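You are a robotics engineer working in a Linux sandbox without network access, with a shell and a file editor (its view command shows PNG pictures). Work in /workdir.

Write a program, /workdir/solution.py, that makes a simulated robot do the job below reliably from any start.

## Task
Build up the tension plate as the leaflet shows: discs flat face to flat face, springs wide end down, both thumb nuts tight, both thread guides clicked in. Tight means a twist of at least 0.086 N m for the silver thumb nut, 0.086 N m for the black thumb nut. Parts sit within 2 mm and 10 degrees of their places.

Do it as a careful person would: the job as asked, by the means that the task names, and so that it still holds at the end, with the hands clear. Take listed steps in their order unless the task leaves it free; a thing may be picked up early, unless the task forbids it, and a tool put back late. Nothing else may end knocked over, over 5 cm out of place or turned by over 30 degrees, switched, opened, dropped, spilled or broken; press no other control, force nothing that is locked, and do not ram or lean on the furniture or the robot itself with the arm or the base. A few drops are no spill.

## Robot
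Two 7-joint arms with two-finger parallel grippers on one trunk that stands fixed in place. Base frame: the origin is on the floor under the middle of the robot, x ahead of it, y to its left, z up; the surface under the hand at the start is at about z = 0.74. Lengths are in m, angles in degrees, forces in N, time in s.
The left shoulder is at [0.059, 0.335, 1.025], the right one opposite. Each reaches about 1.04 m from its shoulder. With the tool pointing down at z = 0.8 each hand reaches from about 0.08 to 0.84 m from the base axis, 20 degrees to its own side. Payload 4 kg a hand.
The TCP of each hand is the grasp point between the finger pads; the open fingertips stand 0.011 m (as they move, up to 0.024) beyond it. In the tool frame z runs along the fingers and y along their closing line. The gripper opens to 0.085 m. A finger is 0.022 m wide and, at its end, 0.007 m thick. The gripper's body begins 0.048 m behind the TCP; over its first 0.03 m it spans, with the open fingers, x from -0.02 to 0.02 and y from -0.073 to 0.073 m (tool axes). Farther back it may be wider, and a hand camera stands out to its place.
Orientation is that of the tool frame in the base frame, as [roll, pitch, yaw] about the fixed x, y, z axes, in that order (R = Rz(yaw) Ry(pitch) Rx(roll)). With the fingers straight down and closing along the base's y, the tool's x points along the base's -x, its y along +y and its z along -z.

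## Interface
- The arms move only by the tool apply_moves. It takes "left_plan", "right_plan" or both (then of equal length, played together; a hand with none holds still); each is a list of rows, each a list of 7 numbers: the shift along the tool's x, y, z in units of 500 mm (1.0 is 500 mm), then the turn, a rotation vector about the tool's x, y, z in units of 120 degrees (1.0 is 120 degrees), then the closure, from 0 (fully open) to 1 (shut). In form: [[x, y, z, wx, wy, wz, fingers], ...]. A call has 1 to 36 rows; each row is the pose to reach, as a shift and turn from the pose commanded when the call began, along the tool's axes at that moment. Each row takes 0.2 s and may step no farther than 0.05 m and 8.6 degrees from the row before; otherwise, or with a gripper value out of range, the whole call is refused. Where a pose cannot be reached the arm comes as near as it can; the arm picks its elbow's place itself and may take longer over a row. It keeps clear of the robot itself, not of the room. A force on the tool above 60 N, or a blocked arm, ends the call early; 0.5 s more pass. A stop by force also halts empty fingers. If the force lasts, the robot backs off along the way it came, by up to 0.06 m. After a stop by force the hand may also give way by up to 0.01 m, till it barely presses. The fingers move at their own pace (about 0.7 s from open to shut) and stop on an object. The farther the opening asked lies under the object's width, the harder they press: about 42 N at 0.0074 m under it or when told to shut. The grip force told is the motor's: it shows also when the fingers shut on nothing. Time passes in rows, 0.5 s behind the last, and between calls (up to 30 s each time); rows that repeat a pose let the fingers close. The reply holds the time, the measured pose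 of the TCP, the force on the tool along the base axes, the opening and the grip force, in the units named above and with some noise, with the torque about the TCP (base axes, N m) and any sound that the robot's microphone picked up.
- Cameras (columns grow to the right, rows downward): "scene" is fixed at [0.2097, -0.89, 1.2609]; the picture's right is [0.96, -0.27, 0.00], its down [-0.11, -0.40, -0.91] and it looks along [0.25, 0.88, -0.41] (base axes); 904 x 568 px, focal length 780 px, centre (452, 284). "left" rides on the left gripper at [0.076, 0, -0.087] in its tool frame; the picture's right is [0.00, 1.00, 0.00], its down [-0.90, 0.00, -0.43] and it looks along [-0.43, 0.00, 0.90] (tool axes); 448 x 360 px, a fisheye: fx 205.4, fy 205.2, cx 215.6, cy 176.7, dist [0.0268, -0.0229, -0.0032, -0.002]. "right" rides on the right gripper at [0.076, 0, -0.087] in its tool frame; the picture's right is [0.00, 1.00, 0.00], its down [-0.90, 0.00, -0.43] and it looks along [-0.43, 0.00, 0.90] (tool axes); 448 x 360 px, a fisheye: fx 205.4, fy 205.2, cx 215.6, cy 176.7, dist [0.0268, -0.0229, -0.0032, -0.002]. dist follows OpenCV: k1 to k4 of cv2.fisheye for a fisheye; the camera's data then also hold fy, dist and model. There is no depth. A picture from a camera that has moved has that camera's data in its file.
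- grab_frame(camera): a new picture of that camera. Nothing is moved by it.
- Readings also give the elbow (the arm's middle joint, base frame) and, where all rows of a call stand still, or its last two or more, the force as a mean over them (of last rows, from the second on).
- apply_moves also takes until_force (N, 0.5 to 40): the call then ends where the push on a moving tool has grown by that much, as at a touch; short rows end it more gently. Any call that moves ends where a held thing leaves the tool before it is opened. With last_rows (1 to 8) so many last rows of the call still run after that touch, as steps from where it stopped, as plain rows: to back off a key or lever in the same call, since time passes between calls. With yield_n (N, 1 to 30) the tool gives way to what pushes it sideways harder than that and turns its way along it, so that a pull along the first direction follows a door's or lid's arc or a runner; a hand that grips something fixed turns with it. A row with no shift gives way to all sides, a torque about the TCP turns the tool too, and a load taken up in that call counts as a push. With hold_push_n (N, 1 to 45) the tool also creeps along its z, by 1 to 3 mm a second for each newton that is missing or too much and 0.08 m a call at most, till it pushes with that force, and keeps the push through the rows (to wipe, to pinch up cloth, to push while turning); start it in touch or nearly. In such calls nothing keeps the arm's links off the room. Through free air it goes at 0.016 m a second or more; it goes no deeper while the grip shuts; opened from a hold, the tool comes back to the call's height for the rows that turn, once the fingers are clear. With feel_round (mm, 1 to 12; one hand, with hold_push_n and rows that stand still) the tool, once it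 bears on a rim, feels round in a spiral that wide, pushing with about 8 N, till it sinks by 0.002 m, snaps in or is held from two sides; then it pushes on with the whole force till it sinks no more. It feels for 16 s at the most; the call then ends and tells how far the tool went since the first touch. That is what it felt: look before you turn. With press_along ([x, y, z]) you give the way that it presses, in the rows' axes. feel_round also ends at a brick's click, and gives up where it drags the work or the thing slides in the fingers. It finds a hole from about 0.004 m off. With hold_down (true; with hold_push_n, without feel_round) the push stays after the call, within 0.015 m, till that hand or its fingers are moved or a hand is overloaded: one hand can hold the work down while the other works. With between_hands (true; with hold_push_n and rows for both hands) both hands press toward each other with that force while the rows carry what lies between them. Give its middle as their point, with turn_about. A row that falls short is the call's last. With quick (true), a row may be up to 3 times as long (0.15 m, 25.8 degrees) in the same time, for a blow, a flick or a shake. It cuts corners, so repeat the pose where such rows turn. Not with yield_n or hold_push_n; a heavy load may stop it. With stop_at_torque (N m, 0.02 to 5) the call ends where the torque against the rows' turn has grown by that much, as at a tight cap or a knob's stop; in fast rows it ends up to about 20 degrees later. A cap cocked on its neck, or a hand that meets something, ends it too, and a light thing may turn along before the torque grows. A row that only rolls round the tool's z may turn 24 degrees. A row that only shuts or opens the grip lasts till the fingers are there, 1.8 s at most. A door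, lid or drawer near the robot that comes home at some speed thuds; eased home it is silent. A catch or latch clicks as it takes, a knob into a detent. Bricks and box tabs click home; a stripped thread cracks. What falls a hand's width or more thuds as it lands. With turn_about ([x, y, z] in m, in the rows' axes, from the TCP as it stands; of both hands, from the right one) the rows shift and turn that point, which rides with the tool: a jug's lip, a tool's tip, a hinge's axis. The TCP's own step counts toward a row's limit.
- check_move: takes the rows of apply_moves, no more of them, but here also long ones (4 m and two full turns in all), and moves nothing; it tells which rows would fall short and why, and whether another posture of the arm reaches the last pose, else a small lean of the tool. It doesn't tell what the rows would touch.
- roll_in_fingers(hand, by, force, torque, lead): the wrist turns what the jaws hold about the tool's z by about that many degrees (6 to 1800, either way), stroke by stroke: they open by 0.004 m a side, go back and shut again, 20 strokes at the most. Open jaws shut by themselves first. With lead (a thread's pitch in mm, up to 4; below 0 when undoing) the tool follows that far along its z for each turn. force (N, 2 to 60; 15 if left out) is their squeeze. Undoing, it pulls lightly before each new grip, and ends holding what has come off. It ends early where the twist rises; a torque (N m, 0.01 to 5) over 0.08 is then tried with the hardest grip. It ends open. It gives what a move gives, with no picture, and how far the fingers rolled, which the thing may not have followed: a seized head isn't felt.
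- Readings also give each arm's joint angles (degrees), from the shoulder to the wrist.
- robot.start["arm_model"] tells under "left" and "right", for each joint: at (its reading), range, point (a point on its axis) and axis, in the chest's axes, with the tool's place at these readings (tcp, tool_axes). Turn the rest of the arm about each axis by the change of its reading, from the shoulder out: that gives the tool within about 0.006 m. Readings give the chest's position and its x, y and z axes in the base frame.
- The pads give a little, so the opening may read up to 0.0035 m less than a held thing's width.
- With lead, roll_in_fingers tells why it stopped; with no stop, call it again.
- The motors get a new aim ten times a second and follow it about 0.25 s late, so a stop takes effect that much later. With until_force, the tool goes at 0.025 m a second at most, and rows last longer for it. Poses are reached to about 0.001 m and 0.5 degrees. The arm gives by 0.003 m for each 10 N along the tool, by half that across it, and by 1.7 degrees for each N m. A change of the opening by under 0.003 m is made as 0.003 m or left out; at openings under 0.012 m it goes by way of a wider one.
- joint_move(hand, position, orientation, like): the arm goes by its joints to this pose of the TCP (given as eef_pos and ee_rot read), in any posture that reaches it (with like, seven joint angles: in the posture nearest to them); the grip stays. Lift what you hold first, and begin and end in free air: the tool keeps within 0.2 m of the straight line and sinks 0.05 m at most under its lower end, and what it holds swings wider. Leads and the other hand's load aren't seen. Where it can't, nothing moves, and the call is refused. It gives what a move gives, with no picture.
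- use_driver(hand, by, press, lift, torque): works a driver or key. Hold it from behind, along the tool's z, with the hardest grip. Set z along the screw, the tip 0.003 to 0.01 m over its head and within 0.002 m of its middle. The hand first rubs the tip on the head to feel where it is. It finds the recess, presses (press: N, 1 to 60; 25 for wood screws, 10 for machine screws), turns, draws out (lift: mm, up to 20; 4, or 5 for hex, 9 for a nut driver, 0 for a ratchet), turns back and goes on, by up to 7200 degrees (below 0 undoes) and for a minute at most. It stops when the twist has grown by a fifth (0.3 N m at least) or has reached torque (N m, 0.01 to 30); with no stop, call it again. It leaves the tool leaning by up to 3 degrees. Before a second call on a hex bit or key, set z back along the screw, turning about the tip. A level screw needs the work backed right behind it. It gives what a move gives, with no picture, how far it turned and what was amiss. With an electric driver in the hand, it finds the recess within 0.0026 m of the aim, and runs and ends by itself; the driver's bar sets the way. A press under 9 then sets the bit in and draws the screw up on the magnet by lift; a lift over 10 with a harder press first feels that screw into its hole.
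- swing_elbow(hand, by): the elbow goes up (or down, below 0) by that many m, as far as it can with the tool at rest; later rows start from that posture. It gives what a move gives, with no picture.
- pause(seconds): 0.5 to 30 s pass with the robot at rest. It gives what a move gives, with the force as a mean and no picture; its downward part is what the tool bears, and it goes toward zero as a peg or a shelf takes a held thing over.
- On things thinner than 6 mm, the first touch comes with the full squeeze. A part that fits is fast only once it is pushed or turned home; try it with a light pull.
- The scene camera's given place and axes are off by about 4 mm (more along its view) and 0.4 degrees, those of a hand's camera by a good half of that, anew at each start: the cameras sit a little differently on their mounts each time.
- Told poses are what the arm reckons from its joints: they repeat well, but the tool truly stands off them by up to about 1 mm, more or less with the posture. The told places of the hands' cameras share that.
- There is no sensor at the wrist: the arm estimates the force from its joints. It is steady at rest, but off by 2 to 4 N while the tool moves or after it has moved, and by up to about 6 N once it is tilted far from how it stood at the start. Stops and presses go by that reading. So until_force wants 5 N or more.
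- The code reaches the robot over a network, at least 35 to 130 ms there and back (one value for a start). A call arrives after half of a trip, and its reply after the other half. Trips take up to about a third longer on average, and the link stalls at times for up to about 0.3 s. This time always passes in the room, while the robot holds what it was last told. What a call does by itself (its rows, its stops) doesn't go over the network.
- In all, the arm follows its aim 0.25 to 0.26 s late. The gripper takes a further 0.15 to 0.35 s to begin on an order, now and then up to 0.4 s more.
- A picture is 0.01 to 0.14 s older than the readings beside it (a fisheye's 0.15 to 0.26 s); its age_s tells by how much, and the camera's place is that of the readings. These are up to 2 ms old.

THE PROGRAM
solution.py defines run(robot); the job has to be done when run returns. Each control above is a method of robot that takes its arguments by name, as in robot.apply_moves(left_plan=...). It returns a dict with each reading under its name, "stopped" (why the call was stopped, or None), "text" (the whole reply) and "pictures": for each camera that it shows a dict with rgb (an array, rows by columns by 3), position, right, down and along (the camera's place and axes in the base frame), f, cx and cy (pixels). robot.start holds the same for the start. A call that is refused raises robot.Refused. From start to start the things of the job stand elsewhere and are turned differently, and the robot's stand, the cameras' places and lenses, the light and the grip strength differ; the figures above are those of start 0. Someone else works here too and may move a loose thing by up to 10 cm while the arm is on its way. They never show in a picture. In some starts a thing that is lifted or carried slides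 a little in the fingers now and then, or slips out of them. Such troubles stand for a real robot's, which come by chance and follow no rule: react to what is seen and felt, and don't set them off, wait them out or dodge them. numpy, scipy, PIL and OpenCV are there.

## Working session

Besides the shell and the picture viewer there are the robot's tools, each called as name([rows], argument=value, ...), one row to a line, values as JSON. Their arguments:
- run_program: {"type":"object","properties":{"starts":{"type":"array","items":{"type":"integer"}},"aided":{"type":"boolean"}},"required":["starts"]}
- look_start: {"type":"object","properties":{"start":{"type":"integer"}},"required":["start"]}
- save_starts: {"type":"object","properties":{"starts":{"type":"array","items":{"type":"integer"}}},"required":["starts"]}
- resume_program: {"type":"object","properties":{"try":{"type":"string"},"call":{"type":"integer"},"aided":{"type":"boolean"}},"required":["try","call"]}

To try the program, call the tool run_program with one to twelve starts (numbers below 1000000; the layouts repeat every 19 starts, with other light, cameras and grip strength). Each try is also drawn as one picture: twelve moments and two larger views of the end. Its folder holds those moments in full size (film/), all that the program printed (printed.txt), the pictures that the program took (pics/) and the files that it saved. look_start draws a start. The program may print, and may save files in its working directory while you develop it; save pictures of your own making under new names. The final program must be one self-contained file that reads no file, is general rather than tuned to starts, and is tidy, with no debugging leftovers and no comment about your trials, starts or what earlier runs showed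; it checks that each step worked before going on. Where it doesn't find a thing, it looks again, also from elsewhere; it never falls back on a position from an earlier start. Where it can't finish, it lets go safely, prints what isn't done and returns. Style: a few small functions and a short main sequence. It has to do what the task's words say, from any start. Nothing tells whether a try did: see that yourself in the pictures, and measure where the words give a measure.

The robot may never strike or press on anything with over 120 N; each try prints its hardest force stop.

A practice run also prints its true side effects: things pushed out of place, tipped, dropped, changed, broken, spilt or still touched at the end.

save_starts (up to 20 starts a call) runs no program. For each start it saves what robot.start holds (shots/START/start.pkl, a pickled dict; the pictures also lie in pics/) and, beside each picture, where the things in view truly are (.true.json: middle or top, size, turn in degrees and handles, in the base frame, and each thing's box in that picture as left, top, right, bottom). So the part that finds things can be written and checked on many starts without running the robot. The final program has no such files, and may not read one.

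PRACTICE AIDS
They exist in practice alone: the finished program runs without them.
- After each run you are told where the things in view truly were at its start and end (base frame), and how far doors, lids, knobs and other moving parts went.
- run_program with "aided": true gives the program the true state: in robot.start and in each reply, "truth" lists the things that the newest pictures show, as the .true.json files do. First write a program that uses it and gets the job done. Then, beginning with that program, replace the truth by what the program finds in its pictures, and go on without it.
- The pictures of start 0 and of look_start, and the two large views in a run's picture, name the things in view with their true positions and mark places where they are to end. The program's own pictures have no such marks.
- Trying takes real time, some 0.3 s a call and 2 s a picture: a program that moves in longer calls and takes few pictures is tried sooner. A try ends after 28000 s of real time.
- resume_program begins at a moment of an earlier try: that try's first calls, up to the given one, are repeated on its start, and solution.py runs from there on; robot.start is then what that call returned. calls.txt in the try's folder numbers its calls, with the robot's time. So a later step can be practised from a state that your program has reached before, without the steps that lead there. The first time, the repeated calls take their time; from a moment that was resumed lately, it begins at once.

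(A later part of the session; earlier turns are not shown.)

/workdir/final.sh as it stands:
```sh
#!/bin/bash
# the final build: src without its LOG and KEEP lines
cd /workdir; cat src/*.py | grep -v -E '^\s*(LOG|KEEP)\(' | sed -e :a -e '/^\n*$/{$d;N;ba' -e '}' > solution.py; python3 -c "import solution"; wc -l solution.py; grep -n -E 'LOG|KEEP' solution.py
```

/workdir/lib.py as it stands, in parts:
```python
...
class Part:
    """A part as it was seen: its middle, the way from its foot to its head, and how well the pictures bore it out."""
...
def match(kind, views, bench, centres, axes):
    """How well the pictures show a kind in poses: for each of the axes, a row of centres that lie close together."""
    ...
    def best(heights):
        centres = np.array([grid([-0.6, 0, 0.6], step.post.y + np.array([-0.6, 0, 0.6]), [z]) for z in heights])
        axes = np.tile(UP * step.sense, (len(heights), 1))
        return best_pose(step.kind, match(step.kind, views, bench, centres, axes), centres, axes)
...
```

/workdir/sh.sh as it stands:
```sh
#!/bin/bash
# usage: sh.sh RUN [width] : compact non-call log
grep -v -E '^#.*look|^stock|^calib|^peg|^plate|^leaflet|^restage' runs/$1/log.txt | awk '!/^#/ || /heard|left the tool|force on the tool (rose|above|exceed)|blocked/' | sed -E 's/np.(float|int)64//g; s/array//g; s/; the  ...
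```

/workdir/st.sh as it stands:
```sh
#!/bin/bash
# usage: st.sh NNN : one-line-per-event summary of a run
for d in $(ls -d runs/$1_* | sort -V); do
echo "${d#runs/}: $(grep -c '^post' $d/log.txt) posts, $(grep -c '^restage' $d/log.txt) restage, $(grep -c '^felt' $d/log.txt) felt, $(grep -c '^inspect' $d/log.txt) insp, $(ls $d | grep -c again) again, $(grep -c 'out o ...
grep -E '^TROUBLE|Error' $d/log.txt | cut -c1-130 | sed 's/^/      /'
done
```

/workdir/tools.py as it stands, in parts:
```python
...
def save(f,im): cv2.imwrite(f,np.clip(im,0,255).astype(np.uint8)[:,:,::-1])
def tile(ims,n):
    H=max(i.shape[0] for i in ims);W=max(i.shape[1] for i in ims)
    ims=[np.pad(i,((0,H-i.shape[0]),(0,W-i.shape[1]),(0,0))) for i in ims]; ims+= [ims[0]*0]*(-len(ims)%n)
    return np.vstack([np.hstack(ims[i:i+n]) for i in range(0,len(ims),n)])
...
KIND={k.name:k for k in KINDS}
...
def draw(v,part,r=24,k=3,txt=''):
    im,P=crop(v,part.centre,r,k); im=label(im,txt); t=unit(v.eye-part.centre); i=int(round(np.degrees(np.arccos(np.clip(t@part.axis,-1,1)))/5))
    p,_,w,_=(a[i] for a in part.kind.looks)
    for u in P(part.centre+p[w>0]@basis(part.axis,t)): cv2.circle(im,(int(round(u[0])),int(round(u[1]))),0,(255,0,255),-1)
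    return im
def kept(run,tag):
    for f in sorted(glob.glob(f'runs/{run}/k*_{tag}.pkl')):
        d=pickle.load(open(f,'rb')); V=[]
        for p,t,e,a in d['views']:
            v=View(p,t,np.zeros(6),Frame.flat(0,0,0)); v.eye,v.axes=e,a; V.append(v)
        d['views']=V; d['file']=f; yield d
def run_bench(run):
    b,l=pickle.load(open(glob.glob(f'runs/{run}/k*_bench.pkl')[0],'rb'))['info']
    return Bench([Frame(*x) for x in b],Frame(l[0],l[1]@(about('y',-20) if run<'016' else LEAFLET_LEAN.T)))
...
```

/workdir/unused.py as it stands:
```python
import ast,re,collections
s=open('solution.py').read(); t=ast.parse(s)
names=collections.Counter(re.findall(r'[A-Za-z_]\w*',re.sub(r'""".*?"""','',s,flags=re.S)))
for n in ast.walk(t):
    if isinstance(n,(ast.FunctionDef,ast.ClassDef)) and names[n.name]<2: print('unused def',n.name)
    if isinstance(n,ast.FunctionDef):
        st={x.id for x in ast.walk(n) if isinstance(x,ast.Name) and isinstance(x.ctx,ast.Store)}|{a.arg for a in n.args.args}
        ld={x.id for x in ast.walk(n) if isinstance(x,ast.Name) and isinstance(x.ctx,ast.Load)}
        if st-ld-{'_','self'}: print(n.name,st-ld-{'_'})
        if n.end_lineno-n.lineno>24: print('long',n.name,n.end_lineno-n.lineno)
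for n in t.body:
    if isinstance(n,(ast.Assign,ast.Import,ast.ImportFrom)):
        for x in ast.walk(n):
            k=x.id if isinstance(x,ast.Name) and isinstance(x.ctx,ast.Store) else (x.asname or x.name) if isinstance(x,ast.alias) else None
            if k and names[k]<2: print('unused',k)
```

run_program(starts=[144,163,119,129,132,97,80,82,83,84,86,70])

```text
start 144: the program ran to its end; ended at 1701 s after 704 calls; force stops 0; side effects: none; picture: runs/041_start144/film.png
truly, at the start (base frame, m): white felt washer middle [0.395, 0.284, 0.762], turned 90.0 degrees; small tension disc middle [0.395, 0.228, 0.759], turned 90.0 degrees; small tension disc middle [0.395, 0.172, 0.762], turned 90.0 degrees; small spring seat middle [0.395, 0.116, 0.762], turned 90.0 degrees; small beehive spring middle [0.596, 0.245, 0.747], turned -59.0 degrees; blue spacer barrel middle [0.295, -0.367, 0.745], turned -144.0 degrees; red felt washer middle [0.373, -0.197, 0.762], turned 99.0 degrees; large tension disc middle [0.382, -0.253, 0.759], turned 99.0 degrees; large tension disc middle [0.391, -0.308, 0.762], turned 99.0 degrees; large spring seat middle [0.4, -0.363, 0.762], turned 99.0 degrees; large beehive spring middle [0.329, -0.022, 0.749], turned 8.0 degrees; silver thumb nut middle [0.297, 0.169, 0.748], turned -49.0 degrees; thread guide middle [0.562, -0.051, 0.746], turned -51.0 degrees; black thumb nut middle [0.382, -0.039, 0.748], turned 162.0 degrees; thread guide middle [0.63, -0.3, 0.747], turned 159.0 degrees; peg board middle [0.416, -0.276, 0.752], turned -81.0 degrees
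truly, at the end (base frame, m): small tension disc middle [0.48, -0.017, 0.778], turned 90.0 degrees; small tension disc middle [0.48, -0.017, 0.783], turned 90.0 degrees; small spring seat middle [0.48, -0.017, 0.785], turned 90.0 degrees; small beehive spring middle [0.48, -0.017, 0.794], turned -23.0 degrees; blue spacer barrel middle [0.481, -0.083, 0.779], turned -146.0 degrees; large tension disc middle [0.481, -0.083, 0.788], turned 90.0 degrees; large tension disc middle [0.481, -0.083, 0.793], turned 90.0 degrees; large spring seat middle [0.48, -0.082, 0.795], turned 116.0 degrees; large beehive spring middle [0.48, -0.083, 0.806], turned 11.0 degrees; silver thumb nut middle [0.48, -0.017, 0.809], turned -60.0 degrees; thread guide middle [0.48, -0.132, 0.779], turned 154.0 degrees; black thumb nut middle [0.48, -0.083, 0.823], turned -88.0 degrees; thread guide middle [0.48, 0.032, 0.779], turned 121.0 degrees; peg board middle [0.416, -0.276, 0.752], turned -81.0 degrees; peg board middle [0.425, 0.2, 0.752], turned -90.0 degrees

start 163: the program ran to its end; ended at 2005 s after 855 calls; force stops 0; side effects: none; picture: runs/041_start163/film.png
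truly, at the start (base frame, m): white felt washer middle [0.395, 0.284, 0.762], turned 90.0 degrees; small tension disc middle [0.395, 0.228, 0.759], turned 90.0 degrees; small tension disc middle [0.395, 0.172, 0.762], turned 90.0 degrees; small spring seat middle [0.395, 0.116, 0.762], turned 90.0 degrees; small beehive spring middle [0.596, 0.245, 0.747], turned -59.0 degrees; blue spacer barrel middle [0.295, -0.367, 0.745], turned -144.0 degrees; red felt washer middle [0.373, -0.197, 0.762], turned 99.0 degrees; large tension disc middle [0.382, -0.253, 0.759], turned 99.0 degrees; large tension disc middle [0.391, -0.308, 0.762], turned 99.0 degrees; large spring seat middle [0.4, -0.363, 0.762], turned 99.0 degrees; large beehive spring middle [0.329, -0.022, 0.749], turned 8.0 degrees; silver thumb nut middle [0.297, 0.169, 0.748], turned -49.0 degrees; thread guide middle [0.562, -0.051, 0.746], turned -51.0 degrees; black thumb nut middle [0.382, -0.039, 0.748], turned 162.0 degrees; thread guide middle [0.63, -0.3, 0.747], turned 159.0 degrees; peg board middle [0.425, 0.2, 0.752], turned -90.0 degrees
truly, at the end (base frame, m): small tension disc middle [0.48, -0.017, 0.778], turned 90.0 degrees; small tension disc middle [0.48, -0.017, 0.783], turned 90.0 degrees; small spring seat middle [0.48, -0.017, 0.785], turned 137.0 degrees; small beehive spring middle [0.48, -0.016, 0.794], turned -23.0 degrees; blue spacer barrel middle [0.481, -0.083, 0.779], turned -146.0 degrees; large tension disc middle [0.48, -0.083, 0.788], turned 92.0 degrees; large tension disc middle [0.48, -0.083, 0.793], turned 92.0 degrees; large spring seat middle [0.48, -0.083, 0.795], turned 113.0 degrees; large beehive spring middle [0.481, -0.083, 0.806], turned 24.0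 degrees; silver thumb nut middle [0.48, -0.017, 0.809], turned -39.0 degrees; thread guide middle [0.48, -0.132, 0.779], turned 150.0 degrees; black thumb nut middle [0.48, -0.083, 0.823], turned -96.0 degrees; thread guide middle [0.48, 0.032, 0.779], turned 143.0 degrees; peg board middle [0.416, -0.276, 0.752], turned -81.0 degrees; peg board middle [0.425, 0.2, 0.752], turned -90.0 degrees

start 119: the program ran to its end; ended at 2298 s after 1125 calls; force stops 0; side effects: none; picture: runs/041_start119/film.png
truly, at the start (base frame, m): white felt washer middle [0.354, 0.446, 0.762], turned 92.0 degrees; small tension disc middle [0.355, 0.39, 0.759], turned 92.0 degrees; small tension disc middle [0.357, 0.334, 0.762], turned 92.0 degrees; small spring seat middle [0.358, 0.278, 0.762], turned 92.0 degrees; small beehive spring middle [0.249, 0.424, 0.747], turned -113.0 degrees; blue spacer barrel middle [0.388, 0.071, 0.753], turned -24.0 degrees; red felt washer middle [0.355, -0.032, 0.762], turned 62.0 degrees; large tension disc middle [0.329, -0.082, 0.759], turned 62.0 degrees; large tension disc middle [0.302, -0.131, 0.762], turned 62.0 degrees; large spring seat middle [0.276, -0.18, 0.762], turned 62.0 degrees; large beehive spring middle [0.337, 0.077, 0.749], turned 131.0 degrees; silver thumb nut middle [0.288, 0.375, 0.748], turned -167.0 degrees; thread guide middle [0.33, 0.208, 0.747], turned 116.0 degrees; black thumb nut middle [0.41, -0.138, 0.752], turned -95.0 degrees; thread guide middle [0.444, -0.299, 0.747], turned -46.0 degrees; leaflet middle [0.557, 0.11, 0.887], turned -91.0 degrees
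truly, at the end (base frame, m): small tension disc middle [0.43, 0.133, 0.778], turned 88.0 degrees; small tension disc middle [0.43, 0.133, 0.783], turned -164.0 degrees; small spring seat middle [0.43, 0.133, 0.785], turned 91.0 degrees; small beehive spring middle [0.43, 0.133, 0.794], turned -156.0 degrees; blue spacer barrel middle [0.43, 0.067, 0.779], turned 67.0 degrees; large tension disc middle [0.43, 0.067, 0.788], turned 61.0 degrees; large tension disc middle [0.43, 0.067, 0.793], turned 61.0 degrees; large spring seat middle [0.43, 0.067, 0.795], turned 70.0 degrees; large beehive spring middle [0.43, 0.067, 0.806], turned 131.0 degrees; silver thumb nut middle [0.43, 0.133, 0.809], turned -145.0 degrees; thread guide middle [0.43, 0.182, 0.779], turned 63.0 degrees; black thumb nut middle [0.43, 0.067, 0.823], turned 178.0 degrees; thread guide middle [0.43, 0.018, 0.779], turned -114.0 degrees; peg board middle [0.386, 0.363, 0.752], turned -89.0 degrees; peg board middle [0.342, -0.12, 0.752], turned -118.0 degrees; leaflet middle [0.557, 0.11, 0.887], turned -91.0 degrees

start 129: the program ran to its end; ended at 2330 s after 1012 calls; force stops 0; side effects: none; picture: runs/041_start129/film.png
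truly, at the start (base frame, m): white felt washer middle [0.448, 0.221, 0.762], turned 88.0 degrees; small tension disc middle [0.447, 0.165, 0.759], turned 88.0 degrees; small tension disc middle [0.445, 0.109, 0.762], turned 88.0 degrees; small spring seat middle [0.444, 0.053, 0.762], turned 88.0 degrees; small beehive spring middle [0.354, -0.044, 0.747], turned 122.0 degrees; blue spacer barrel middle [0.431, -0.108, 0.745], turned -143.0 degrees; red felt washer middle [0.46, -0.249, 0.762], turned 95.0 degrees; large tension disc middle [0.464, -0.304, 0.759], turned 95.0 degrees; large tension disc middle [0.469, -0.36, 0.762], turned 95.0 degrees; large spring seat middle [0.473, -0.416, 0.762], turned 95.0 degrees; silver thumb nut middle [0.573, -0.04, 0.756], turned 172.0 degrees; thread guide middle [0.56, 0.295, 0.747], turned -92.0 degrees; black thumb nut middle [0.596, -0.488, 0.748], turned 91.0 degrees; thread guide middle [0.407, -0.48, 0.747], turned -23.0 degrees; peg board middle [0.496, -0.33, 0.752], turned -85.0 degrees; leaflet middle [0.669, -0.045, 0.887], turned -92.0 degrees
truly, at the end (base frame, m): small tension disc middle [0.529, -0.067, 0.778], turned 87.0 degrees; small tension disc middle [0.53, -0.067, 0.783], turned 91.0 degrees; small spring seat middle [0.53, -0.067, 0.785], turned 83.0 degrees; small beehive spring middle [0.53, -0.067, 0.794], turned 114.0 degrees; blue spacer barrel middle [0.53, -0.134, 0.779], turned -156.0 degrees; large tension disc middle [0.53, -0.133, 0.788], turned 90.0 degrees; large tension disc middle [0.53, -0.133, 0.793], turned 90.0 degrees; large spring seat middle [0.53, -0.133, 0.795], turned 96.0 degrees; large beehive spring middle [0.53, -0.133, 0.806], turned -67.0 degrees; silver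 thumb nut middle [0.53, -0.067, 0.809], turned -101.0 degrees; thread guide middle [0.53, -0.018, 0.779], turned 88.0 degrees; black thumb nut middle [0.53, -0.133, 0.823], turned -100.0 degrees; thread guide middle [0.53, -0.182, 0.779], turned -88.0 degrees; peg board middle [0.496, -0.33, 0.752], turned -85.0 degrees; peg board middle [0.476, 0.137, 0.752], turned -92.0 degrees

start 132: the program ran to its end; ended at 1680 s after 699 calls; force stops 0; side effects: none; picture: runs/041_start132/film.png
truly, at the start (base frame, m): white felt washer middle [0.374, 0.306, 0.762], turned 80.0 degrees; small tension disc middle [0.365, 0.251, 0.759], turned 80.0 degrees; small tension disc middle [0.355, 0.196, 0.762], turned 80.0 degrees; small spring seat middle [0.346, 0.141, 0.762], turned 80.0 degrees; small beehive spring middle [0.366, 0.073, 0.747], turned 36.0 degrees; blue spacer barrel middle [0.304, -0.275, 0.745], turned -161.0 degrees; red felt washer middle [0.416, -0.246, 0.762], turned 79.0 degrees; large tension disc middle [0.406, -0.301, 0.759], turned 79.0 degrees; large tension disc middle [0.395, -0.356, 0.762], turned 79.0 degrees; large spring seat middle [0.384, -0.411, 0.762], turned 79.0 degrees; large beehive spring middle [0.308, -0.002, 0.749], turned -85.0 degrees; silver thumb nut middle [0.244, 0.049, 0.748], turned 65.0 degrees; black thumb nut middle [0.483, -0.01, 0.752], turned -100.0 degrees; thread guide middle [0.347, -0.081, 0.747], turned -27.0 degrees; peg board middle [0.39, 0.219, 0.752], turned -100.0 degrees; leaflet middle [0.584, -0.05, 0.887], turned -90.0 degrees
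truly, at the end (base frame, m): small tension disc middle [0.43, -0.016, 0.778], turned 82.0 degrees; small tension disc middle [0.43, -0.016, 0.783], turned 82.0 degrees; small spring seat middle [0.431, -0.017, 0.785], turned 111.0 degrees; small beehive spring middle [0.43, -0.017, 0.794], turned 33.0 degrees; blue spacer barrel middle [0.43, -0.083, 0.779], turned -158.0 degrees; large tension disc middle [0.43, -0.083, 0.788], turned 83.0 degrees; large tension disc middle [0.43, -0.083, 0.793], turned 83.0 degrees; large spring seat middle [0.43, -0.083, 0.795], turned 72.0 degrees; large beehive spring middle [0.43, -0.083, 0.806], turned -83.0 degrees; silver thumb nut middle [0.43, -0.017, 0.809], turned 61.0 degrees; thread guide middle [0.43, 0.032, 0.779], turned 69.0 degrees; black thumb nut middle [0.43, -0.083, 0.823], turned -93.0 degrees; thread guide middle [0.43, -0.132, 0.779], turned -90.0 degrees; peg board middle [0.43, -0.335, 0.752], turned -101.0 degrees; peg board middle [0.39, 0.219, 0.752], turned -100.0 degrees

start 97: the program ran to its end; ended at 1506 s after 632 calls; force stops 0; side effects: none; picture: runs/041_start97/film.png
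truly, at the start (base frame, m): white felt washer middle [0.372, 0.318, 0.762], turned 80.0 degrees; small tension disc middle [0.362, 0.263, 0.759], turned 80.0 degrees; small tension disc middle [0.352, 0.208, 0.762], turned 80.0 degrees; small spring seat middle [0.343, 0.153, 0.762], turned 80.0 degrees; small beehive spring middle [0.502, 0.313, 0.747], turned -139.0 degrees; blue spacer barrel middle [0.382, -0.069, 0.745], turned -148.0 degrees; red felt washer middle [0.436, -0.174, 0.762], turned 93.0 degrees; large tension disc middle [0.44, -0.23, 0.759], turned 93.0 degrees; large tension disc middle [0.443, -0.286, 0.762], turned 93.0 degrees; large spring seat middle [0.446, -0.342, 0.762], turned 93.0 degrees; large beehive spring middle [0.375, -0.222, 0.749], turned 8.0 degrees; silver thumb nut middle [0.429, 0.443, 0.748], turned 150.0 degrees; thread guide middle [0.351, -0.02, 0.747], turned -155.0 degrees; black thumb nut middle [0.29, -0.162, 0.748], turned -104.0 degrees; thread guide middle [0.374, -0.149, 0.747], turned -4.0 degrees; leaflet middle [0.622, -0.055, 0.887], turned -90.0 degrees
truly, at the end (base frame, m): small tension disc middle [0.48, 0.033, 0.778], turned 85.0 degrees; small tension disc middle [0.48, 0.033, 0.783], turned 85.0 degrees; small spring seat middle [0.48, 0.033, 0.785], turned 82.0 degrees; small beehive spring middle [0.48, 0.033, 0.794], turned -140.0 degrees; blue spacer barrel middle [0.48, -0.033, 0.779], turned -152.0 degrees; large tension disc middle [0.48, -0.033, 0.788], turned 90.0 degrees; large tension disc middle [0.48, -0.033, 0.793], turned 90.0 degrees; large spring seat middle [0.48, -0.033, 0.795], turned 96.0 degrees; large beehive spring middle [0.48, -0.033, 0.806], turned 11.0 degrees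; silver thumb nut middle [0.48, 0.033, 0.809], turned 152.0 degrees; thread guide middle [0.48, -0.082, 0.779], turned -92.0 degrees; black thumb nut middle [0.48, -0.033, 0.823], turned 54.0 degrees; thread guide middle [0.48, 0.082, 0.779], turned 85.0 degrees; peg board middle [0.387, 0.23, 0.752], turned -100.0 degrees; peg board middle [0.471, -0.256, 0.752], turned -87.0 degrees

start 80: the program ran to its end; ended at 1529 s after 643 calls; force stops 0; side effects: none; picture: runs/041_start80/film.png
truly, at the start (base frame, m): white felt washer middle [0.442, 0.41, 0.762], turned 85.0 degrees; small tension disc middle [0.437, 0.354, 0.759], turned 85.0 degrees; small tension disc middle [0.433, 0.298, 0.762], turned 85.0 degrees; small spring seat middle [0.428, 0.242, 0.762], turned 85.0 degrees; small beehive spring middle [0.485, 0.242, 0.757], turned 144.0 degrees; blue spacer barrel middle [0.331, -0.241, 0.745], turned 135.0 degrees; red felt washer middle [0.395, -0.116, 0.762], turned 90.0 degrees; large tension disc middle [0.395, -0.172, 0.759], turned 90.0 degrees; large tension disc middle [0.395, -0.228, 0.762], turned 90.0 degrees; large spring seat middle [0.395, -0.284, 0.762], turned 90.0 degrees; large beehive spring middle [0.456, -0.391, 0.749], turned 8.0 degrees; silver thumb nut middle [0.366, 0.319, 0.748], turned -152.0 degrees; thread guide middle [0.516, 0.393, 0.756], turned -178.0 degrees; black thumb nut middle [0.52, -0.376, 0.748], turned 145.0 degrees; thread guide middle [0.353, -0.052, 0.747], turned 57.0 degrees; leaflet middle [0.619, -0.028, 0.887], turned -87.0 degrees
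truly, at the end (base frame, m): small tension disc middle [0.48, 0.083, 0.778], turned 92.0 degrees; small tension disc middle [0.479, 0.083, 0.783], turned 89.0 degrees; small spring seat middle [0.48, 0.083, 0.785], turned 81.0 degrees; small beehive spring middle [0.48, 0.083, 0.794], turned 152.0 degrees; blue spacer barrel middle [0.48, 0.017, 0.779], turned 136.0 degrees; large tension disc middle [0.48, 0.017, 0.788], turned 91.0 degrees; large tension disc middle [0.48, 0.017, 0.793], turned 91.0 degrees; large spring seat middle [0.48, 0.017, 0.795], turned 90.0 degrees; large beehive spring middle [0.479, 0.017, 0.806], turned 6.0 degrees; silver thumb nut middle [0.48, 0.083, 0.809], turned -169.0 degrees; thread guide middle [0.48, 0.132, 0.779], turned 101.0 degrees; black thumb nut middle [0.48, 0.017, 0.823], turned -45.0 degrees; thread guide middle [0.48, -0.032, 0.779], turned -94.0 degrees; peg board middle [0.464, 0.323, 0.752], turned -95.0 degrees; peg board middle [0.425, -0.2, 0.752], turned -90.0 degrees; orange heel lift middle [0.341, -0.76, 0.744], turned -84.0 degrees

start 82: the program ran to its end; ended at 1541 s after 648 calls; force stops 0; side effects: none; picture: runs/041_start82/film.png
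truly, at the start (base frame, m): white felt washer middle [0.493, 0.313, 0.762], turned 103.0 degrees; small tension disc middle [0.506, 0.258, 0.759], turned 103.0 degrees; small tension disc middle [0.519, 0.204, 0.762], turned 103.0 degrees; small spring seat middle [0.532, 0.15, 0.762], turned 103.0 degrees; small beehive spring middle [0.579, 0.316, 0.757], turned 138.0 degrees; blue spacer barrel middle [0.627, -0.344, 0.745], turned -112.0 degrees; red felt washer middle [0.499, -0.204, 0.762], turned 90.0 degrees; large tension disc middle [0.499, -0.26, 0.759], turned 90.0 degrees; large tension disc middle [0.499, -0.316, 0.762], turned 90.0 degrees; large spring seat middle [0.499, -0.372, 0.762], turned 90.0 degrees; large beehive spring middle [0.583, -0.137, 0.749], turned -155.0 degrees; silver thumb nut middle [0.413, 0.097, 0.748], turned -166.0 degrees; thread guide middle [0.491, 0.067, 0.747], turned -35.0 degrees; black thumb nut middle [0.417, -0.288, 0.748], turned -23.0 degrees; thread guide middle [0.4, -0.015, 0.747], turned -24.0 degrees; peg board middle [0.542, 0.238, 0.752], turned -77.0 degrees
truly, at the end (base frame, m): small tension disc middle [0.579, 0.033, 0.778], turned 101.0 degrees; small tension disc middle [0.579, 0.033, 0.783], turned 101.0 degrees; small spring seat middle [0.579, 0.033, 0.785], turned 105.0 degrees; small beehive spring middle [0.58, 0.033, 0.794], turned 142.0 degrees; blue spacer barrel middle [0.58, -0.033, 0.779], turned -113.0 degrees; large tension disc middle [0.58, -0.033, 0.788], turned 90.0 degrees; large tension disc middle [0.58, -0.033, 0.793], turned 90.0 degrees; large spring seat middle [0.58, -0.033, 0.795], turned 90.0 degrees; large beehive spring middle [0.58, -0.033, 0.806], turned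 173.0 degrees; silver thumb nut middle [0.58, 0.033, 0.809], turned -160.0 degrees; thread guide middle [0.58, 0.082, 0.779], turned 89.0 degrees; black thumb nut middle [0.58, -0.033, 0.823], turned 150.0 degrees; thread guide middle [0.58, -0.082, 0.779], turned -88.0 degrees; peg board middle [0.529, -0.288, 0.752], turned -90.0 degrees; peg board middle [0.542, 0.238, 0.752], turned -77.0 degrees

start 83: the program ran to its end; ended at 1787 s after 758 calls; force stops 0; side effects: none; picture: runs/041_start83/film.png
truly, at the start (base frame, m): white felt washer middle [0.421, 0.306, 0.762], turned 85.0 degrees; small tension disc middle [0.417, 0.25, 0.759], turned 85.0 degrees; small tension disc middle [0.412, 0.194, 0.762], turned 85.0 degrees; small spring seat middle [0.408, 0.139, 0.762], turned 85.0 degrees; small beehive spring middle [0.574, 0.071, 0.747], turned -83.0 degrees; blue spacer barrel middle [0.386, -0.433, 0.745], turned -66.0 degrees; red felt washer middle [0.381, -0.133, 0.762], turned 95.0 degrees; large tension disc middle [0.387, -0.189, 0.759], turned 95.0 degrees; large tension disc middle [0.392, -0.245, 0.762], turned 95.0 degrees; large spring seat middle [0.397, -0.3, 0.762], turned 95.0 degrees; large beehive spring middle [0.608, -0.483, 0.749], turned -94.0 degrees; silver thumb nut middle [0.46, 0.066, 0.748], turned -151.0 degrees; thread guide middle [0.448, -0.044, 0.747], turned 135.0 degrees; black thumb nut middle [0.344, -0.376, 0.748], turned -131.0 degrees; thread guide middle [0.577, -0.311, 0.747], turned 72.0 degrees; leaflet middle [0.684, -0.05, 0.887], turned -90.0 degrees
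truly, at the end (base frame, m): small tension disc middle [0.53, -0.017, 0.778], turned 88.0 degrees; small tension disc middle [0.531, -0.017, 0.783], turned 89.0 degrees; small spring seat middle [0.53, -0.017, 0.785], turned 75.0 degrees; small beehive spring middle [0.531, -0.017, 0.794], turned -23.0 degrees; blue spacer barrel middle [0.53, -0.083, 0.779], turned -67.0 degrees; large tension disc middle [0.529, -0.083, 0.788], turned 93.0 degrees; large tension disc middle [0.53, -0.083, 0.793], turned 90.0 degrees; large spring seat middle [0.53, -0.083, 0.795], turned 90.0 degrees; large beehive spring middle [0.53, -0.083, 0.806], turned -96.0 degrees; silver thumb nut middle [0.53, -0.017, 0.809], turned -166.0 degrees; thread guide middle [0.53, 0.032, 0.779], turned -122.0 degrees; black thumb nut middle [0.53, -0.083, 0.823], turned 37.0 degrees; thread guide middle [0.53, -0.132, 0.779], turned -79.0 degrees; peg board middle [0.419, -0.214, 0.752], turned -85.0 degrees; peg board middle [0.444, 0.22, 0.752], turned -95.0 degrees

start 84: the program ran to its end; ended at 1622 s after 655 calls; force stops 0; side effects: none; picture: runs/041_start84/film.png
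truly, at the start (base frame, m): white felt washer middle [0.366, 0.408, 0.762], turned 109.0 degrees; small tension disc middle [0.384, 0.355, 0.759], turned 109.0 degrees; small tension disc middle [0.403, 0.302, 0.762], turned 109.0 degrees; small spring seat middle [0.421, 0.249, 0.762], turned 109.0 degrees; small beehive spring middle [0.593, 0.401, 0.747], turned 106.0 degrees; blue spacer barrel middle [0.404, 0.136, 0.745], turned 62.0 degrees; red felt washer middle [0.391, -0.077, 0.762], turned 78.0 degrees; large tension disc middle [0.38, -0.132, 0.759], turned 78.0 degrees; large tension disc middle [0.369, -0.187, 0.762], turned 78.0 degrees; large spring seat middle [0.358, -0.242, 0.762], turned 78.0 degrees; large beehive spring middle [0.369, -0.319, 0.749], turned 42.0 degrees; silver thumb nut middle [0.572, 0.096, 0.756], turned -147.0 degrees; thread guide middle [0.551, 0.35, 0.747], turned 171.0 degrees; black thumb nut middle [0.36, 0.016, 0.748], turned 179.0 degrees; thread guide middle [0.624, -0.167, 0.747], turned -90.0 degrees; peg board middle [0.404, -0.166, 0.752], turned -102.0 degrees
truly, at the end (base frame, m): small tension disc middle [0.531, 0.133, 0.778], turned 112.0 degrees; small tension disc middle [0.53, 0.133, 0.783], turned 110.0 degrees; small spring seat middle [0.53, 0.133, 0.785], turned 110.0 degrees; small beehive spring middle [0.529, 0.133, 0.794], turned 111.0 degrees; blue spacer barrel middle [0.53, 0.067, 0.779], turned 69.0 degrees; large tension disc middle [0.53, 0.067, 0.788], turned 79.0 degrees; large tension disc middle [0.53, 0.067, 0.793], turned 82.0 degrees; large spring seat middle [0.53, 0.068, 0.795], turned 69.0 degrees; large beehive spring middle [0.53, 0.068, 0.806], turned 42.0 degrees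; silver thumb nut middle [0.53, 0.133, 0.809], turned -71.0 degrees; thread guide middle [0.53, 0.182, 0.779], turned 88.0 degrees; black thumb nut middle [0.53, 0.067, 0.823], turned -17.0 degrees; thread guide middle [0.53, 0.018, 0.779], turned -105.0 degrees; peg board middle [0.421, 0.338, 0.752], turned -71.0 degrees; peg board middle [0.404, -0.166, 0.752], turned -102.0 degrees; orange heel lift middle [0.392, -0.71, 0.744], turned -84.0 degrees

start 86: the program ran to its end; ended at 1742 s after 739 calls; force stops 0; side effects: none; picture: runs/041_start86/film.png
truly, at the start (base frame, m): white felt washer middle [0.437, 0.316, 0.762], turned 80.0 degrees; small tension disc middle [0.427, 0.261, 0.759], turned 80.0 degrees; small tension disc middle [0.418, 0.206, 0.762], turned 80.0 degrees; small spring seat middle [0.408, 0.151, 0.762], turned 80.0 degrees; small beehive spring middle [0.348, 0.27, 0.747], turned -109.0 degrees; blue spacer barrel middle [0.609, -0.256, 0.745], turned 141.0 degrees; red felt washer middle [0.395, -0.166, 0.762], turned 90.0 degrees; large tension disc middle [0.395, -0.222, 0.759], turned 90.0 degrees; large tension disc middle [0.395, -0.278, 0.762], turned 90.0 degrees; large spring seat middle [0.395, -0.334, 0.762], turned 90.0 degrees; large beehive spring middle [0.338, -0.296, 0.749], turned 155.0 degrees; silver thumb nut middle [0.288, 0.112, 0.748], turned -6.0 degrees; thread guide middle [0.441, 0.141, 0.756], turned 92.0 degrees; black thumb nut middle [0.493, -0.169, 0.751], turned -38.0 degrees; thread guide middle [0.297, -0.204, 0.747], turned 156.0 degrees; peg board middle [0.425, -0.25, 0.752], turned -90.0 degrees
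truly, at the end (base frame, m): small tension disc middle [0.48, 0.033, 0.778], turned 84.0 degrees; small tension disc middle [0.48, 0.033, 0.783], turned 86.0 degrees; small spring seat middle [0.48, 0.033, 0.785], turned 80.0 degrees; small beehive spring middle [0.48, 0.033, 0.794], turned -109.0 degrees; blue spacer barrel middle [0.48, -0.033, 0.779], turned -56.0 degrees; large tension disc middle [0.48, -0.033, 0.788], turned 90.0 degrees; large tension disc middle [0.48, -0.033, 0.793], turned 88.0 degrees; large spring seat middle [0.48, -0.033, 0.795], turned 90.0 degrees; large beehive spring middle [0.48, -0.033, 0.806], turned -159.0 degrees; silver thumb nut middle [0.48, 0.033, 0.809], turned -16.0 degrees; thread guide middle [0.48, 0.082, 0.779], turned 76.0 degrees; black thumb nut middle [0.48, -0.033, 0.823], turned 47.0 degrees; thread guide middle [0.48, -0.082, 0.779], turned -115.0 degrees; peg board middle [0.425, -0.25, 0.752], turned -90.0 degrees; peg board middle [0.452, 0.229, 0.752], turned -100.0 degrees

start 70: the program ran to its end; ended at 1672 s after 673 calls; force stops 0; side effects: none; picture: runs/041_start70/film.png
truly, at the start (base frame, m): white felt washer middle [0.468, 0.28, 0.762], turned 69.0 degrees; small tension disc middle [0.448, 0.228, 0.759], turned 69.0 degrees; small tension disc middle [0.428, 0.175, 0.762], turned 69.0 degrees; small spring seat middle [0.408, 0.123, 0.762], turned 69.0 degrees; small beehive spring middle [0.379, -0.064, 0.747], turned -148.0 degrees; blue spacer barrel middle [0.615, -0.435, 0.745], turned 128.0 degrees; red felt washer middle [0.445, -0.216, 0.762], turned 90.0 degrees; large tension disc middle [0.445, -0.272, 0.759], turned 90.0 degrees; large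 tension disc middle [0.445, -0.328, 0.762], turned 90.0 degrees; large spring seat middle [0.445, -0.384, 0.762], turned 90.0 degrees; large beehive spring middle [0.447, -0.096, 0.749], turned 43.0 degrees; silver thumb nut middle [0.429, -0.004, 0.748], turned 108.0 degrees; thread guide middle [0.631, 0.377, 0.747], turned 150.0 degrees; black thumb nut middle [0.6, -0.294, 0.748], turned -3.0 degrees; thread guide middle [0.341, 0.046, 0.747], turned 117.0 degrees; peg board middle [0.466, 0.191, 0.752], turned -111.0 degrees
truly, at the end (base frame, m): small tension disc middle [0.53, -0.016, 0.778], turned 68.0 degrees; small tension disc middle [0.53, -0.017, 0.783], turned 68.0 degrees; small spring seat middle [0.53, -0.017, 0.785], turned 66.0 degrees; small beehive spring middle [0.53, -0.016, 0.794], turned -149.0 degrees; blue spacer barrel middle [0.53, -0.082, 0.779], turned 127.0 degrees; large tension disc middle [0.53, -0.083, 0.788], turned 90.0 degrees; large tension disc middle [0.53, -0.083, 0.793], turned 90.0 degrees; large spring seat middle [0.53, -0.083, 0.795], turned 90.0 degrees; large beehive spring middle [0.529, -0.083, 0.806], turned 42.0 degrees; silver thumb nut middle [0.53, -0.017, 0.809], turned 107.0 degrees; thread guide middle [0.53, -0.132, 0.779], turned -67.0 degrees; black thumb nut middle [0.53, -0.083, 0.823], turned -30.0 degrees; thread guide middle [0.53, 0.032, 0.779], turned 89.0 degrees; peg board middle [0.475, -0.3, 0.752], turned -90.0 degrees; peg board middle [0.465, 0.191, 0.752], turned -111.0 degrees
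```

```bash
cd /workdir && cp -r src old/src_041; ./st.sh 041; cat runs/041_*/printed.txt | head; ./sh.sh 041_start119 140 | awk '/===== small tension disc/{p=1} /===== large tension disc/{p=0} p' | head -60
```

```text
041_start70: 15 posts, 1 restage, 4 felt, 16 insp, 0 again, 0 short, 0 thud, t=#673 t=1671 END cpu 43.30
041_start80: 15 posts, 0 restage, 5 felt, 15 insp, 0 again, 0 short, 0 thud, t=#643 t=1529 END cpu 38.96
041_start82: 15 posts, 0 restage, 0 felt, 15 insp, 0 again, 0 short, 0 thud, t=#648 t=1541 END cpu 46.97
041_start83: 15 posts, 1 restage, 3 felt, 20 insp, 1 again, 0 short, 0 thud, t=#758 t=1786 END cpu 81.11
041_start84: 15 posts, 0 restage, 1 felt, 15 insp, 0 again, 0 short, 0 thud, t=#655 t=1622 END cpu 40.81
041_start86: 15 posts, 4 restage, 1 felt, 19 insp, 0 again, 2 short, 0 thud, t=#739 t=1741 END cpu 49.45
041_start97: 15 posts, 0 restage, 1 felt, 15 insp, 0 again, 1 short, 0 thud, t=#632 t=1506 END cpu 39.91
041_start119: 18 posts, 5 restage, 1 felt, 22 insp, 3 again, 12 short, 0 thud, t=#1125 t=2298 END cpu 132.5
      TROUBLE the right hand did not get there (out of reach)
      TROUBLE the small tension disc turned in the fingers
      TROUBLE the left hand did not get there (stopped in row 12 (left hand): the held thing left the tool; the commanded pose is now th
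041_start129: 16 posts, 3 restage, 5 felt, 32 insp, 3 again, 0 short, 0 thud, t=#1012 t=2330 END cpu 207.3
      TROUBLE the right hand did not get there (stopped in row 3 (right hand): the held thing left the tool; the commanded pose is now t
041_start132: 15 posts, 2 restage, 3 felt, 17 insp, 0 again, 1 short, 0 thud, t=#699 t=1680 END cpu 58.43
041_start144: 15 posts, 2 restage, 7 felt, 17 insp, 0 again, 2 short, 0 thud, t=#704 t=1700 END cpu 87.31
041_start163: 17 posts, 2 restage, 9 felt, 19 insp, 2 again, 2 short, 0 thud, t=#855 t=2005 END cpu 106.3
      TROUBLE the right hand did not get there (stopped in row 8 (right hand): the held thing left the tool; the commanded pose is now t
      TROUBLE the left hand did not get there (stopped in row 6 (left hand): the held thing left the tool; the commanded pose is now the
===== small tension disc at the pre-tension post
inspect small tension disc [-74.1 233.6 22.0] 0.7 -> [-74.6 233.4 22.0] [0. 0. 1.] 0.7
grip left [-74.6, 233.4, 43.4], yaw=90, tilt=0, lean=0.0 o36.9 False
width 22.1 23.0
carry 75.0
over 90 -0.0
TROUBLE the small tension disc turned in the fingers
carry 105.0
post 0.0 0.0 -1.0
inspect small tension disc [-103.7 33.2 2.0] 0.5 -> [-104.2 33.2 2.0] [0. 0. -1.] 0.6
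grip left [-104.2, 33.2, 26.7], yaw=110, tilt=0, lean=0 o36.9 True
#573 w 0.0 0.1 stopped in row 7 left hand: the held thing left the tool
width 18.2 23.0
grip left [-104.2, 33.2, 26.7], yaw=90, tilt=0, lean=0 o36.9 True
#586 w 0.0 0.1 stopped in row 6 left hand: the held thing left the tool
width 18.8 23.0
grip left [-104.2, 33.2, 26.7], yaw=130, tilt=0, lean=0 o36.9 True
width 21.5 23.0
carry 75.0
#601 w 0.0 0.1 stopped in row 12 left hand: the held thing left the tool
TROUBLE the left hand did not get there stopped in row 12 left hand: the held thing left the tool
post 0.0 0.0 -1.0
inspect small tension disc [-55. 236.8 12.0] 0.6 -> [-55.7 236.8 12.0] [0. 0. 1.] 0.8
grip left [-55.7 , 236.8, 34.8], yaw=30, tilt=0, lean=0.0 o36.9 False
width 21.5 23.0
carry 75.0
over 90 -0.0
sunk 25.7 of 25.8
post 0.0 0.2 -0.5
```

```bash
cd /workdir && ./sh.sh 041_start129 140 | awk '/===== large beehive/{p=1} /===== black/{p=0} p' | head -50
```

```text
===== large beehive spring at the main post
inspect large beehive spring [44.8 79.2 15.6] 0.2 -> [46.3 77.0 15.5] [0.2 0.9 -0.1] 0.2
inspect large beehive spring [38.7 -69.2 16.9] 0.2 -> [36.4 -62.6 17.] [0. 0. 1.] 0.2
inspect large beehive spring [-38.5 78.7 17.1] 0.1 -> [-40.1 71.8 16.1] [0.9 -0.1 -0.0] 0.1
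inspect large beehive spring [45.5 43.2 16.9] 0.1 -> [29.7 45.6 16.9] [-0.5 -0.8 0.] 0.1
inspect large beehive spring [35.7 77.2 16.2] 0.2 -> [39.8 78.2 16.1] [-0.2 0.9 -0.1] 0.2
inspect large beehive spring [-33.6 -78.9 16.6] 0.2 -> [-41.2 -75.7 15.8] [0.7 0.5 0.2] 0.0
inspect large beehive spring [32.5 -66.2 20.5] 0.2 -> [36.1 -62.4 17.] [0. 0. 1.] 0.2
inspect large beehive spring [-33.6 77.1 16.8] 0.2 -> [-44.5 73.9 15.5] [0.9 0. 0.3] 0.1
inspect large beehive spring [40.1 -72.0 18.4] 0.3 -> [36.1 -61.9 17.] [0. 0. 1.] 0.2
inspect large beehive spring [30.7 102.7 7.9] 0.2 -> [43.9 79.8 19.5] [0.6 -0.0 0.7] 0.1
inspect large beehive spring [25.7 -32.6 44.2] 0.1 -> [37.4 -43.4 15.8] [-0.9 -0.0 -0.2] 0.1
inspect large beehive spring [-28.2 31.6 33.3] 0.1 -> [-40. 30.6 15.7] [0.9 0.1 -0.1] 0.1
grip right [40.1, -61.9, 37.8], yaw=0, tilt=0, lean=0 o32.3 False
width 17.3 18.4
carry 140.0
#754 w 0.0 23.8 stopped in row 3 right hand: the held thing left the tool
TROUBLE the right hand did not get there stopped in row 3 right hand: the held thing left the tool
post -0.3 -0.3 -0.5
inspect large beehive spring [57.9 26.9 8.2] 0.3 -> [56.0 28.9 8.4] [-0.8 0.4 -0.3] 0.3
inspect large beehive spring [51.7 74.7 9.7] 0.3 -> [44.8 79.1 15.6] [0.0 1. 0.] 0.1
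inspect large beehive spring [-24.2 -34.6 44.1] 0.2 -> [-21.0 -34.2 45.7] [0.9 -0.0 0.4] 0.1
inspect large beehive spring [-35.2 -77.1 16.4] 0.1 -> [-35.4 -78.2 17.1] [0.0 0.9 -0.4] 0.0
grip right [56.8, 27.6 , 31.3], yaw=-10, tilt=20, lean=0 o24.7 False
width 18.7 18.4
carry 140.0
inspect large beehive spring [-99.7 -0.0 19.5] 1.0 -> [-100.9 0.3 8.0] [0.9 -0.1 -0.1] 0.5
grip left [-95.1, 0.9, 27.1], yaw=180, tilt=30, lean=0 o33.1 False
width 18.0 18.4
carry 75.0
inspect large beehive spring [-150.6 0.0 16.4] 1.0 -> [-150.4 4.4 9.] [0. 0. 1.] 0.6
grip left [-150.4, 4.4, 25.3], yaw=90, tilt=0, lean=0.0 o32.3 False
width 17.7 18.4
carry 75.0
over 90 -0.0
sunk 21.7 of 24.0
post -0.3 0.1 -0.5
```

```bash
cd /workdir && for r in $(ls -d runs/0[2-4]*_start{15,34,53,72,91,110,129} 2>/dev/null); do echo "$r: $(grep '^inspect large beehive' $r/log.txt | sed -E 's/.*-> +//; s/\[ *([-0-9.]+) +([-0-9.]+)[^]]*\] \[[^]]*\] /\1 \2 /' | awk '{printf "%s%s ", ($1>30&&$1<45&&$2<-55&&$2>-68)?"*":"", $NF}')"; done; cat > t46.py <<'EOF'
from tools import *
lib.LOG=lambda *a:None
ims=[]
for run,xy in (('041_start129',(36,-62)),('040_start110',(36,-62)),('041_start129',(45,78))):
    B=run_bench(run); best=None
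    for d in kept(run,'close'):
        n,g,c,a,s=d['info']
        if n=='large beehive spring' and np.linalg.norm(c[:2]-xy)<4 and (best is None or s>best['info'][4]): best=d
    d=best; n,g,c,a,s=d['info']
    P=Part(KIND[n],c,a); row=[draw(v,P,r=30,k=4,txt=f'{match(P.kind,[v],B,c[None,None],a[None])[0,0]:.2f} {s:.2f}') for v in d['views']]
    K=P.kind; t=K.spread; K.spread=(99,99,99); print(s,match(K,d['views'],B,c[None,None],a[None])[0,0]); K.spread=t
    ims+=row+[row[0]*0]*(4-len(row))
save('/tmp/o.png',tile(ims[:16],4))
EOF
python3 t46.py
```

```text
runs/036_start53: 0.22 0.15 *0.21 0.17 0.24 *0.26 0.21 0.18 0.70 
runs/038_start72: 0.24 *0.26 0.15 0.16 0.21 0.24 *0.25 0.16 0.33 0.15 0.20 0.29 0.54 0.66 
runs/039_start91: 0.20 *0.34 0.12 0.14 0.63 
runs/040_start110: *0.32 0.47 0.20 0.14 0.25 0.23 0.66 
runs/041_start129: 0.22 *0.25 0.12 0.15 0.23 0.09 *0.20 0.10 *0.25 0.14 0.14 0.10 0.30 0.19 0.15 0.09 0.53 0.66 
0.25428523897501043 0.2949035468164815
0.3196939089983112 0.3463580418157531
0.21722158973048752 0.270486654520132
```

View /tmp/o.png

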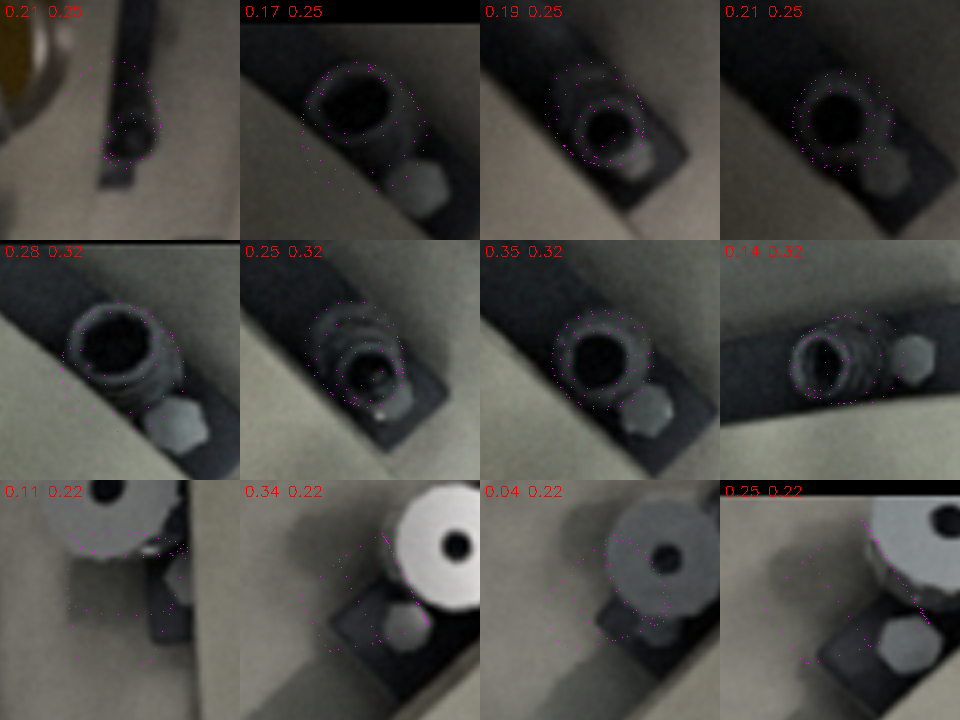

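```bash
cd /workdir && ./final.sh && python3 unused.py; awk 'length>120' solution.py; grep -n '#' solution.py; grep -n -E 'open\(|pickle|truth|print\(' solution.py; cp solution.py old/final_042.py; md5sum solution.py; sed -n '/^class Job/,$p' solution.py | tail -75
```

```text
1595 solution.py
99:# ---------------------------------------------------------------- pictures
182:# ---------------------------------------------------------------- the hands
393:# ---------------------------------------------------------------- the plate, the boards and the leaflet
583:# ---------------------------------------------------------------- the parts and how they look
746:    off[..., 0] *= np.where(off[..., 0] < 0, 0.5, 1)  # a part in the shade looks darker
873:# ---------------------------------------------------------------- room for the hand, close looks and grips
1071:# ---------------------------------------------------------------- taking parts and fitting them
1373:# ---------------------------------------------------------------- the job
1594:        print(f"Stopped, because {trouble}. Not done:", "; ".join(map(str, job.todo)))
c0d7b55faee480421a582977a0cc3b23  solution.py
            if not begun and self.visits(part) > 3 and self.shove(part):
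                continue
            if hand := self.take(part, lambda hand: fitting_options(hand, part, step)):
                self.bench.forget(part)
                return hand
            if hand := self.take(part, lambda hand: any_options(hand, part, step.sense)):
                lay_anew(hand, self.bench, step)
                self.bench.forget(part)
            elif begun or not self.shove(part):
                raise Trouble(f"there is no room to take the {step.kind.name}")
            begun = None
        raise Trouble(f"the {step.kind.name} could not be stood up")

    def fit(self, step, begun):
        """Fetches and fits the step's part, or goes on with one that is on its post but not yet home."""
        hand = self.hands_for(step.place)[0]
        if step.kind is GUIDE:
            if not begun:
                hand = self.fetch(step)
                stand_guide(hand, self.bench, step)
            click_in(hand, self.bench, step)
        elif step.kind in NUTS and begun:
            tighten_again(hand, self.bench, step, begun)
        elif step.kind in NUTS:
            fit_nut(self.fetch(step), self.bench, step)
        else:
            fit_ring(self.fetch(step, begun), self.bench, step)

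    def do(self, step):
        """Works at a step till its part has been felt to go home and is seen in its place."""
        hand, begun, last_turn = self.hands_for(step.place)[0], None, self.turn + 8
        self.inspected, self.failed = [], []
        views = self.post_views.get(step.post) or look_at_post(hand, self.bench, step.post)
        before = fit_on_post(step, views, self.bench)
        for _ in range(10):
            if trouble := self.attempt(self.fit, step, begun):
                self.attempt(self.let_go)
            self.post_views[step.post] = look_at_post(hand, self.bench, step.post)
            seen = fit_on_post(step, self.post_views[step.post], self.bench)
            begun = seen if seen.score > max(before.score, 0) + (0.09 if trouble else 0.04) else None
            if begun and begun.centre[2] < step.height + 2 and not (trouble and step.kind in NUTS + [GUIDE]):
                self.bench.pillars.append(begun.pillar)
                return
            if self.turn > last_turn:
                break
            if not begun:
                self.look_again()
        raise trouble or Trouble(f"the {step} is not seen in its place")

    def work(self):
        while trouble := self.attempt(self.get_to_know):
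            self.turn += 1
            if self.turn == 3:
                raise trouble
            self.clear_away()
        while self.todo:
            self.do(self.todo[0])
            self.todo.pop(0)

    def let_go(self):
        """Lays down what a hand still holds."""
        for hand in self.hands:
            if hand.held:
                set_down(hand, self.bench, self.todo[0])

    def clear_away(self):
        for action in (self.let_go, *(hand.park for hand in self.hands)):
            self.attempt(action)


def run(robot):
    job = Job(robot)
    if trouble := job.attempt(job.work):
        print(f"Stopped, because {trouble}. Not done:", "; ".join(map(str, job.todo)))
    job.clear_away()
```

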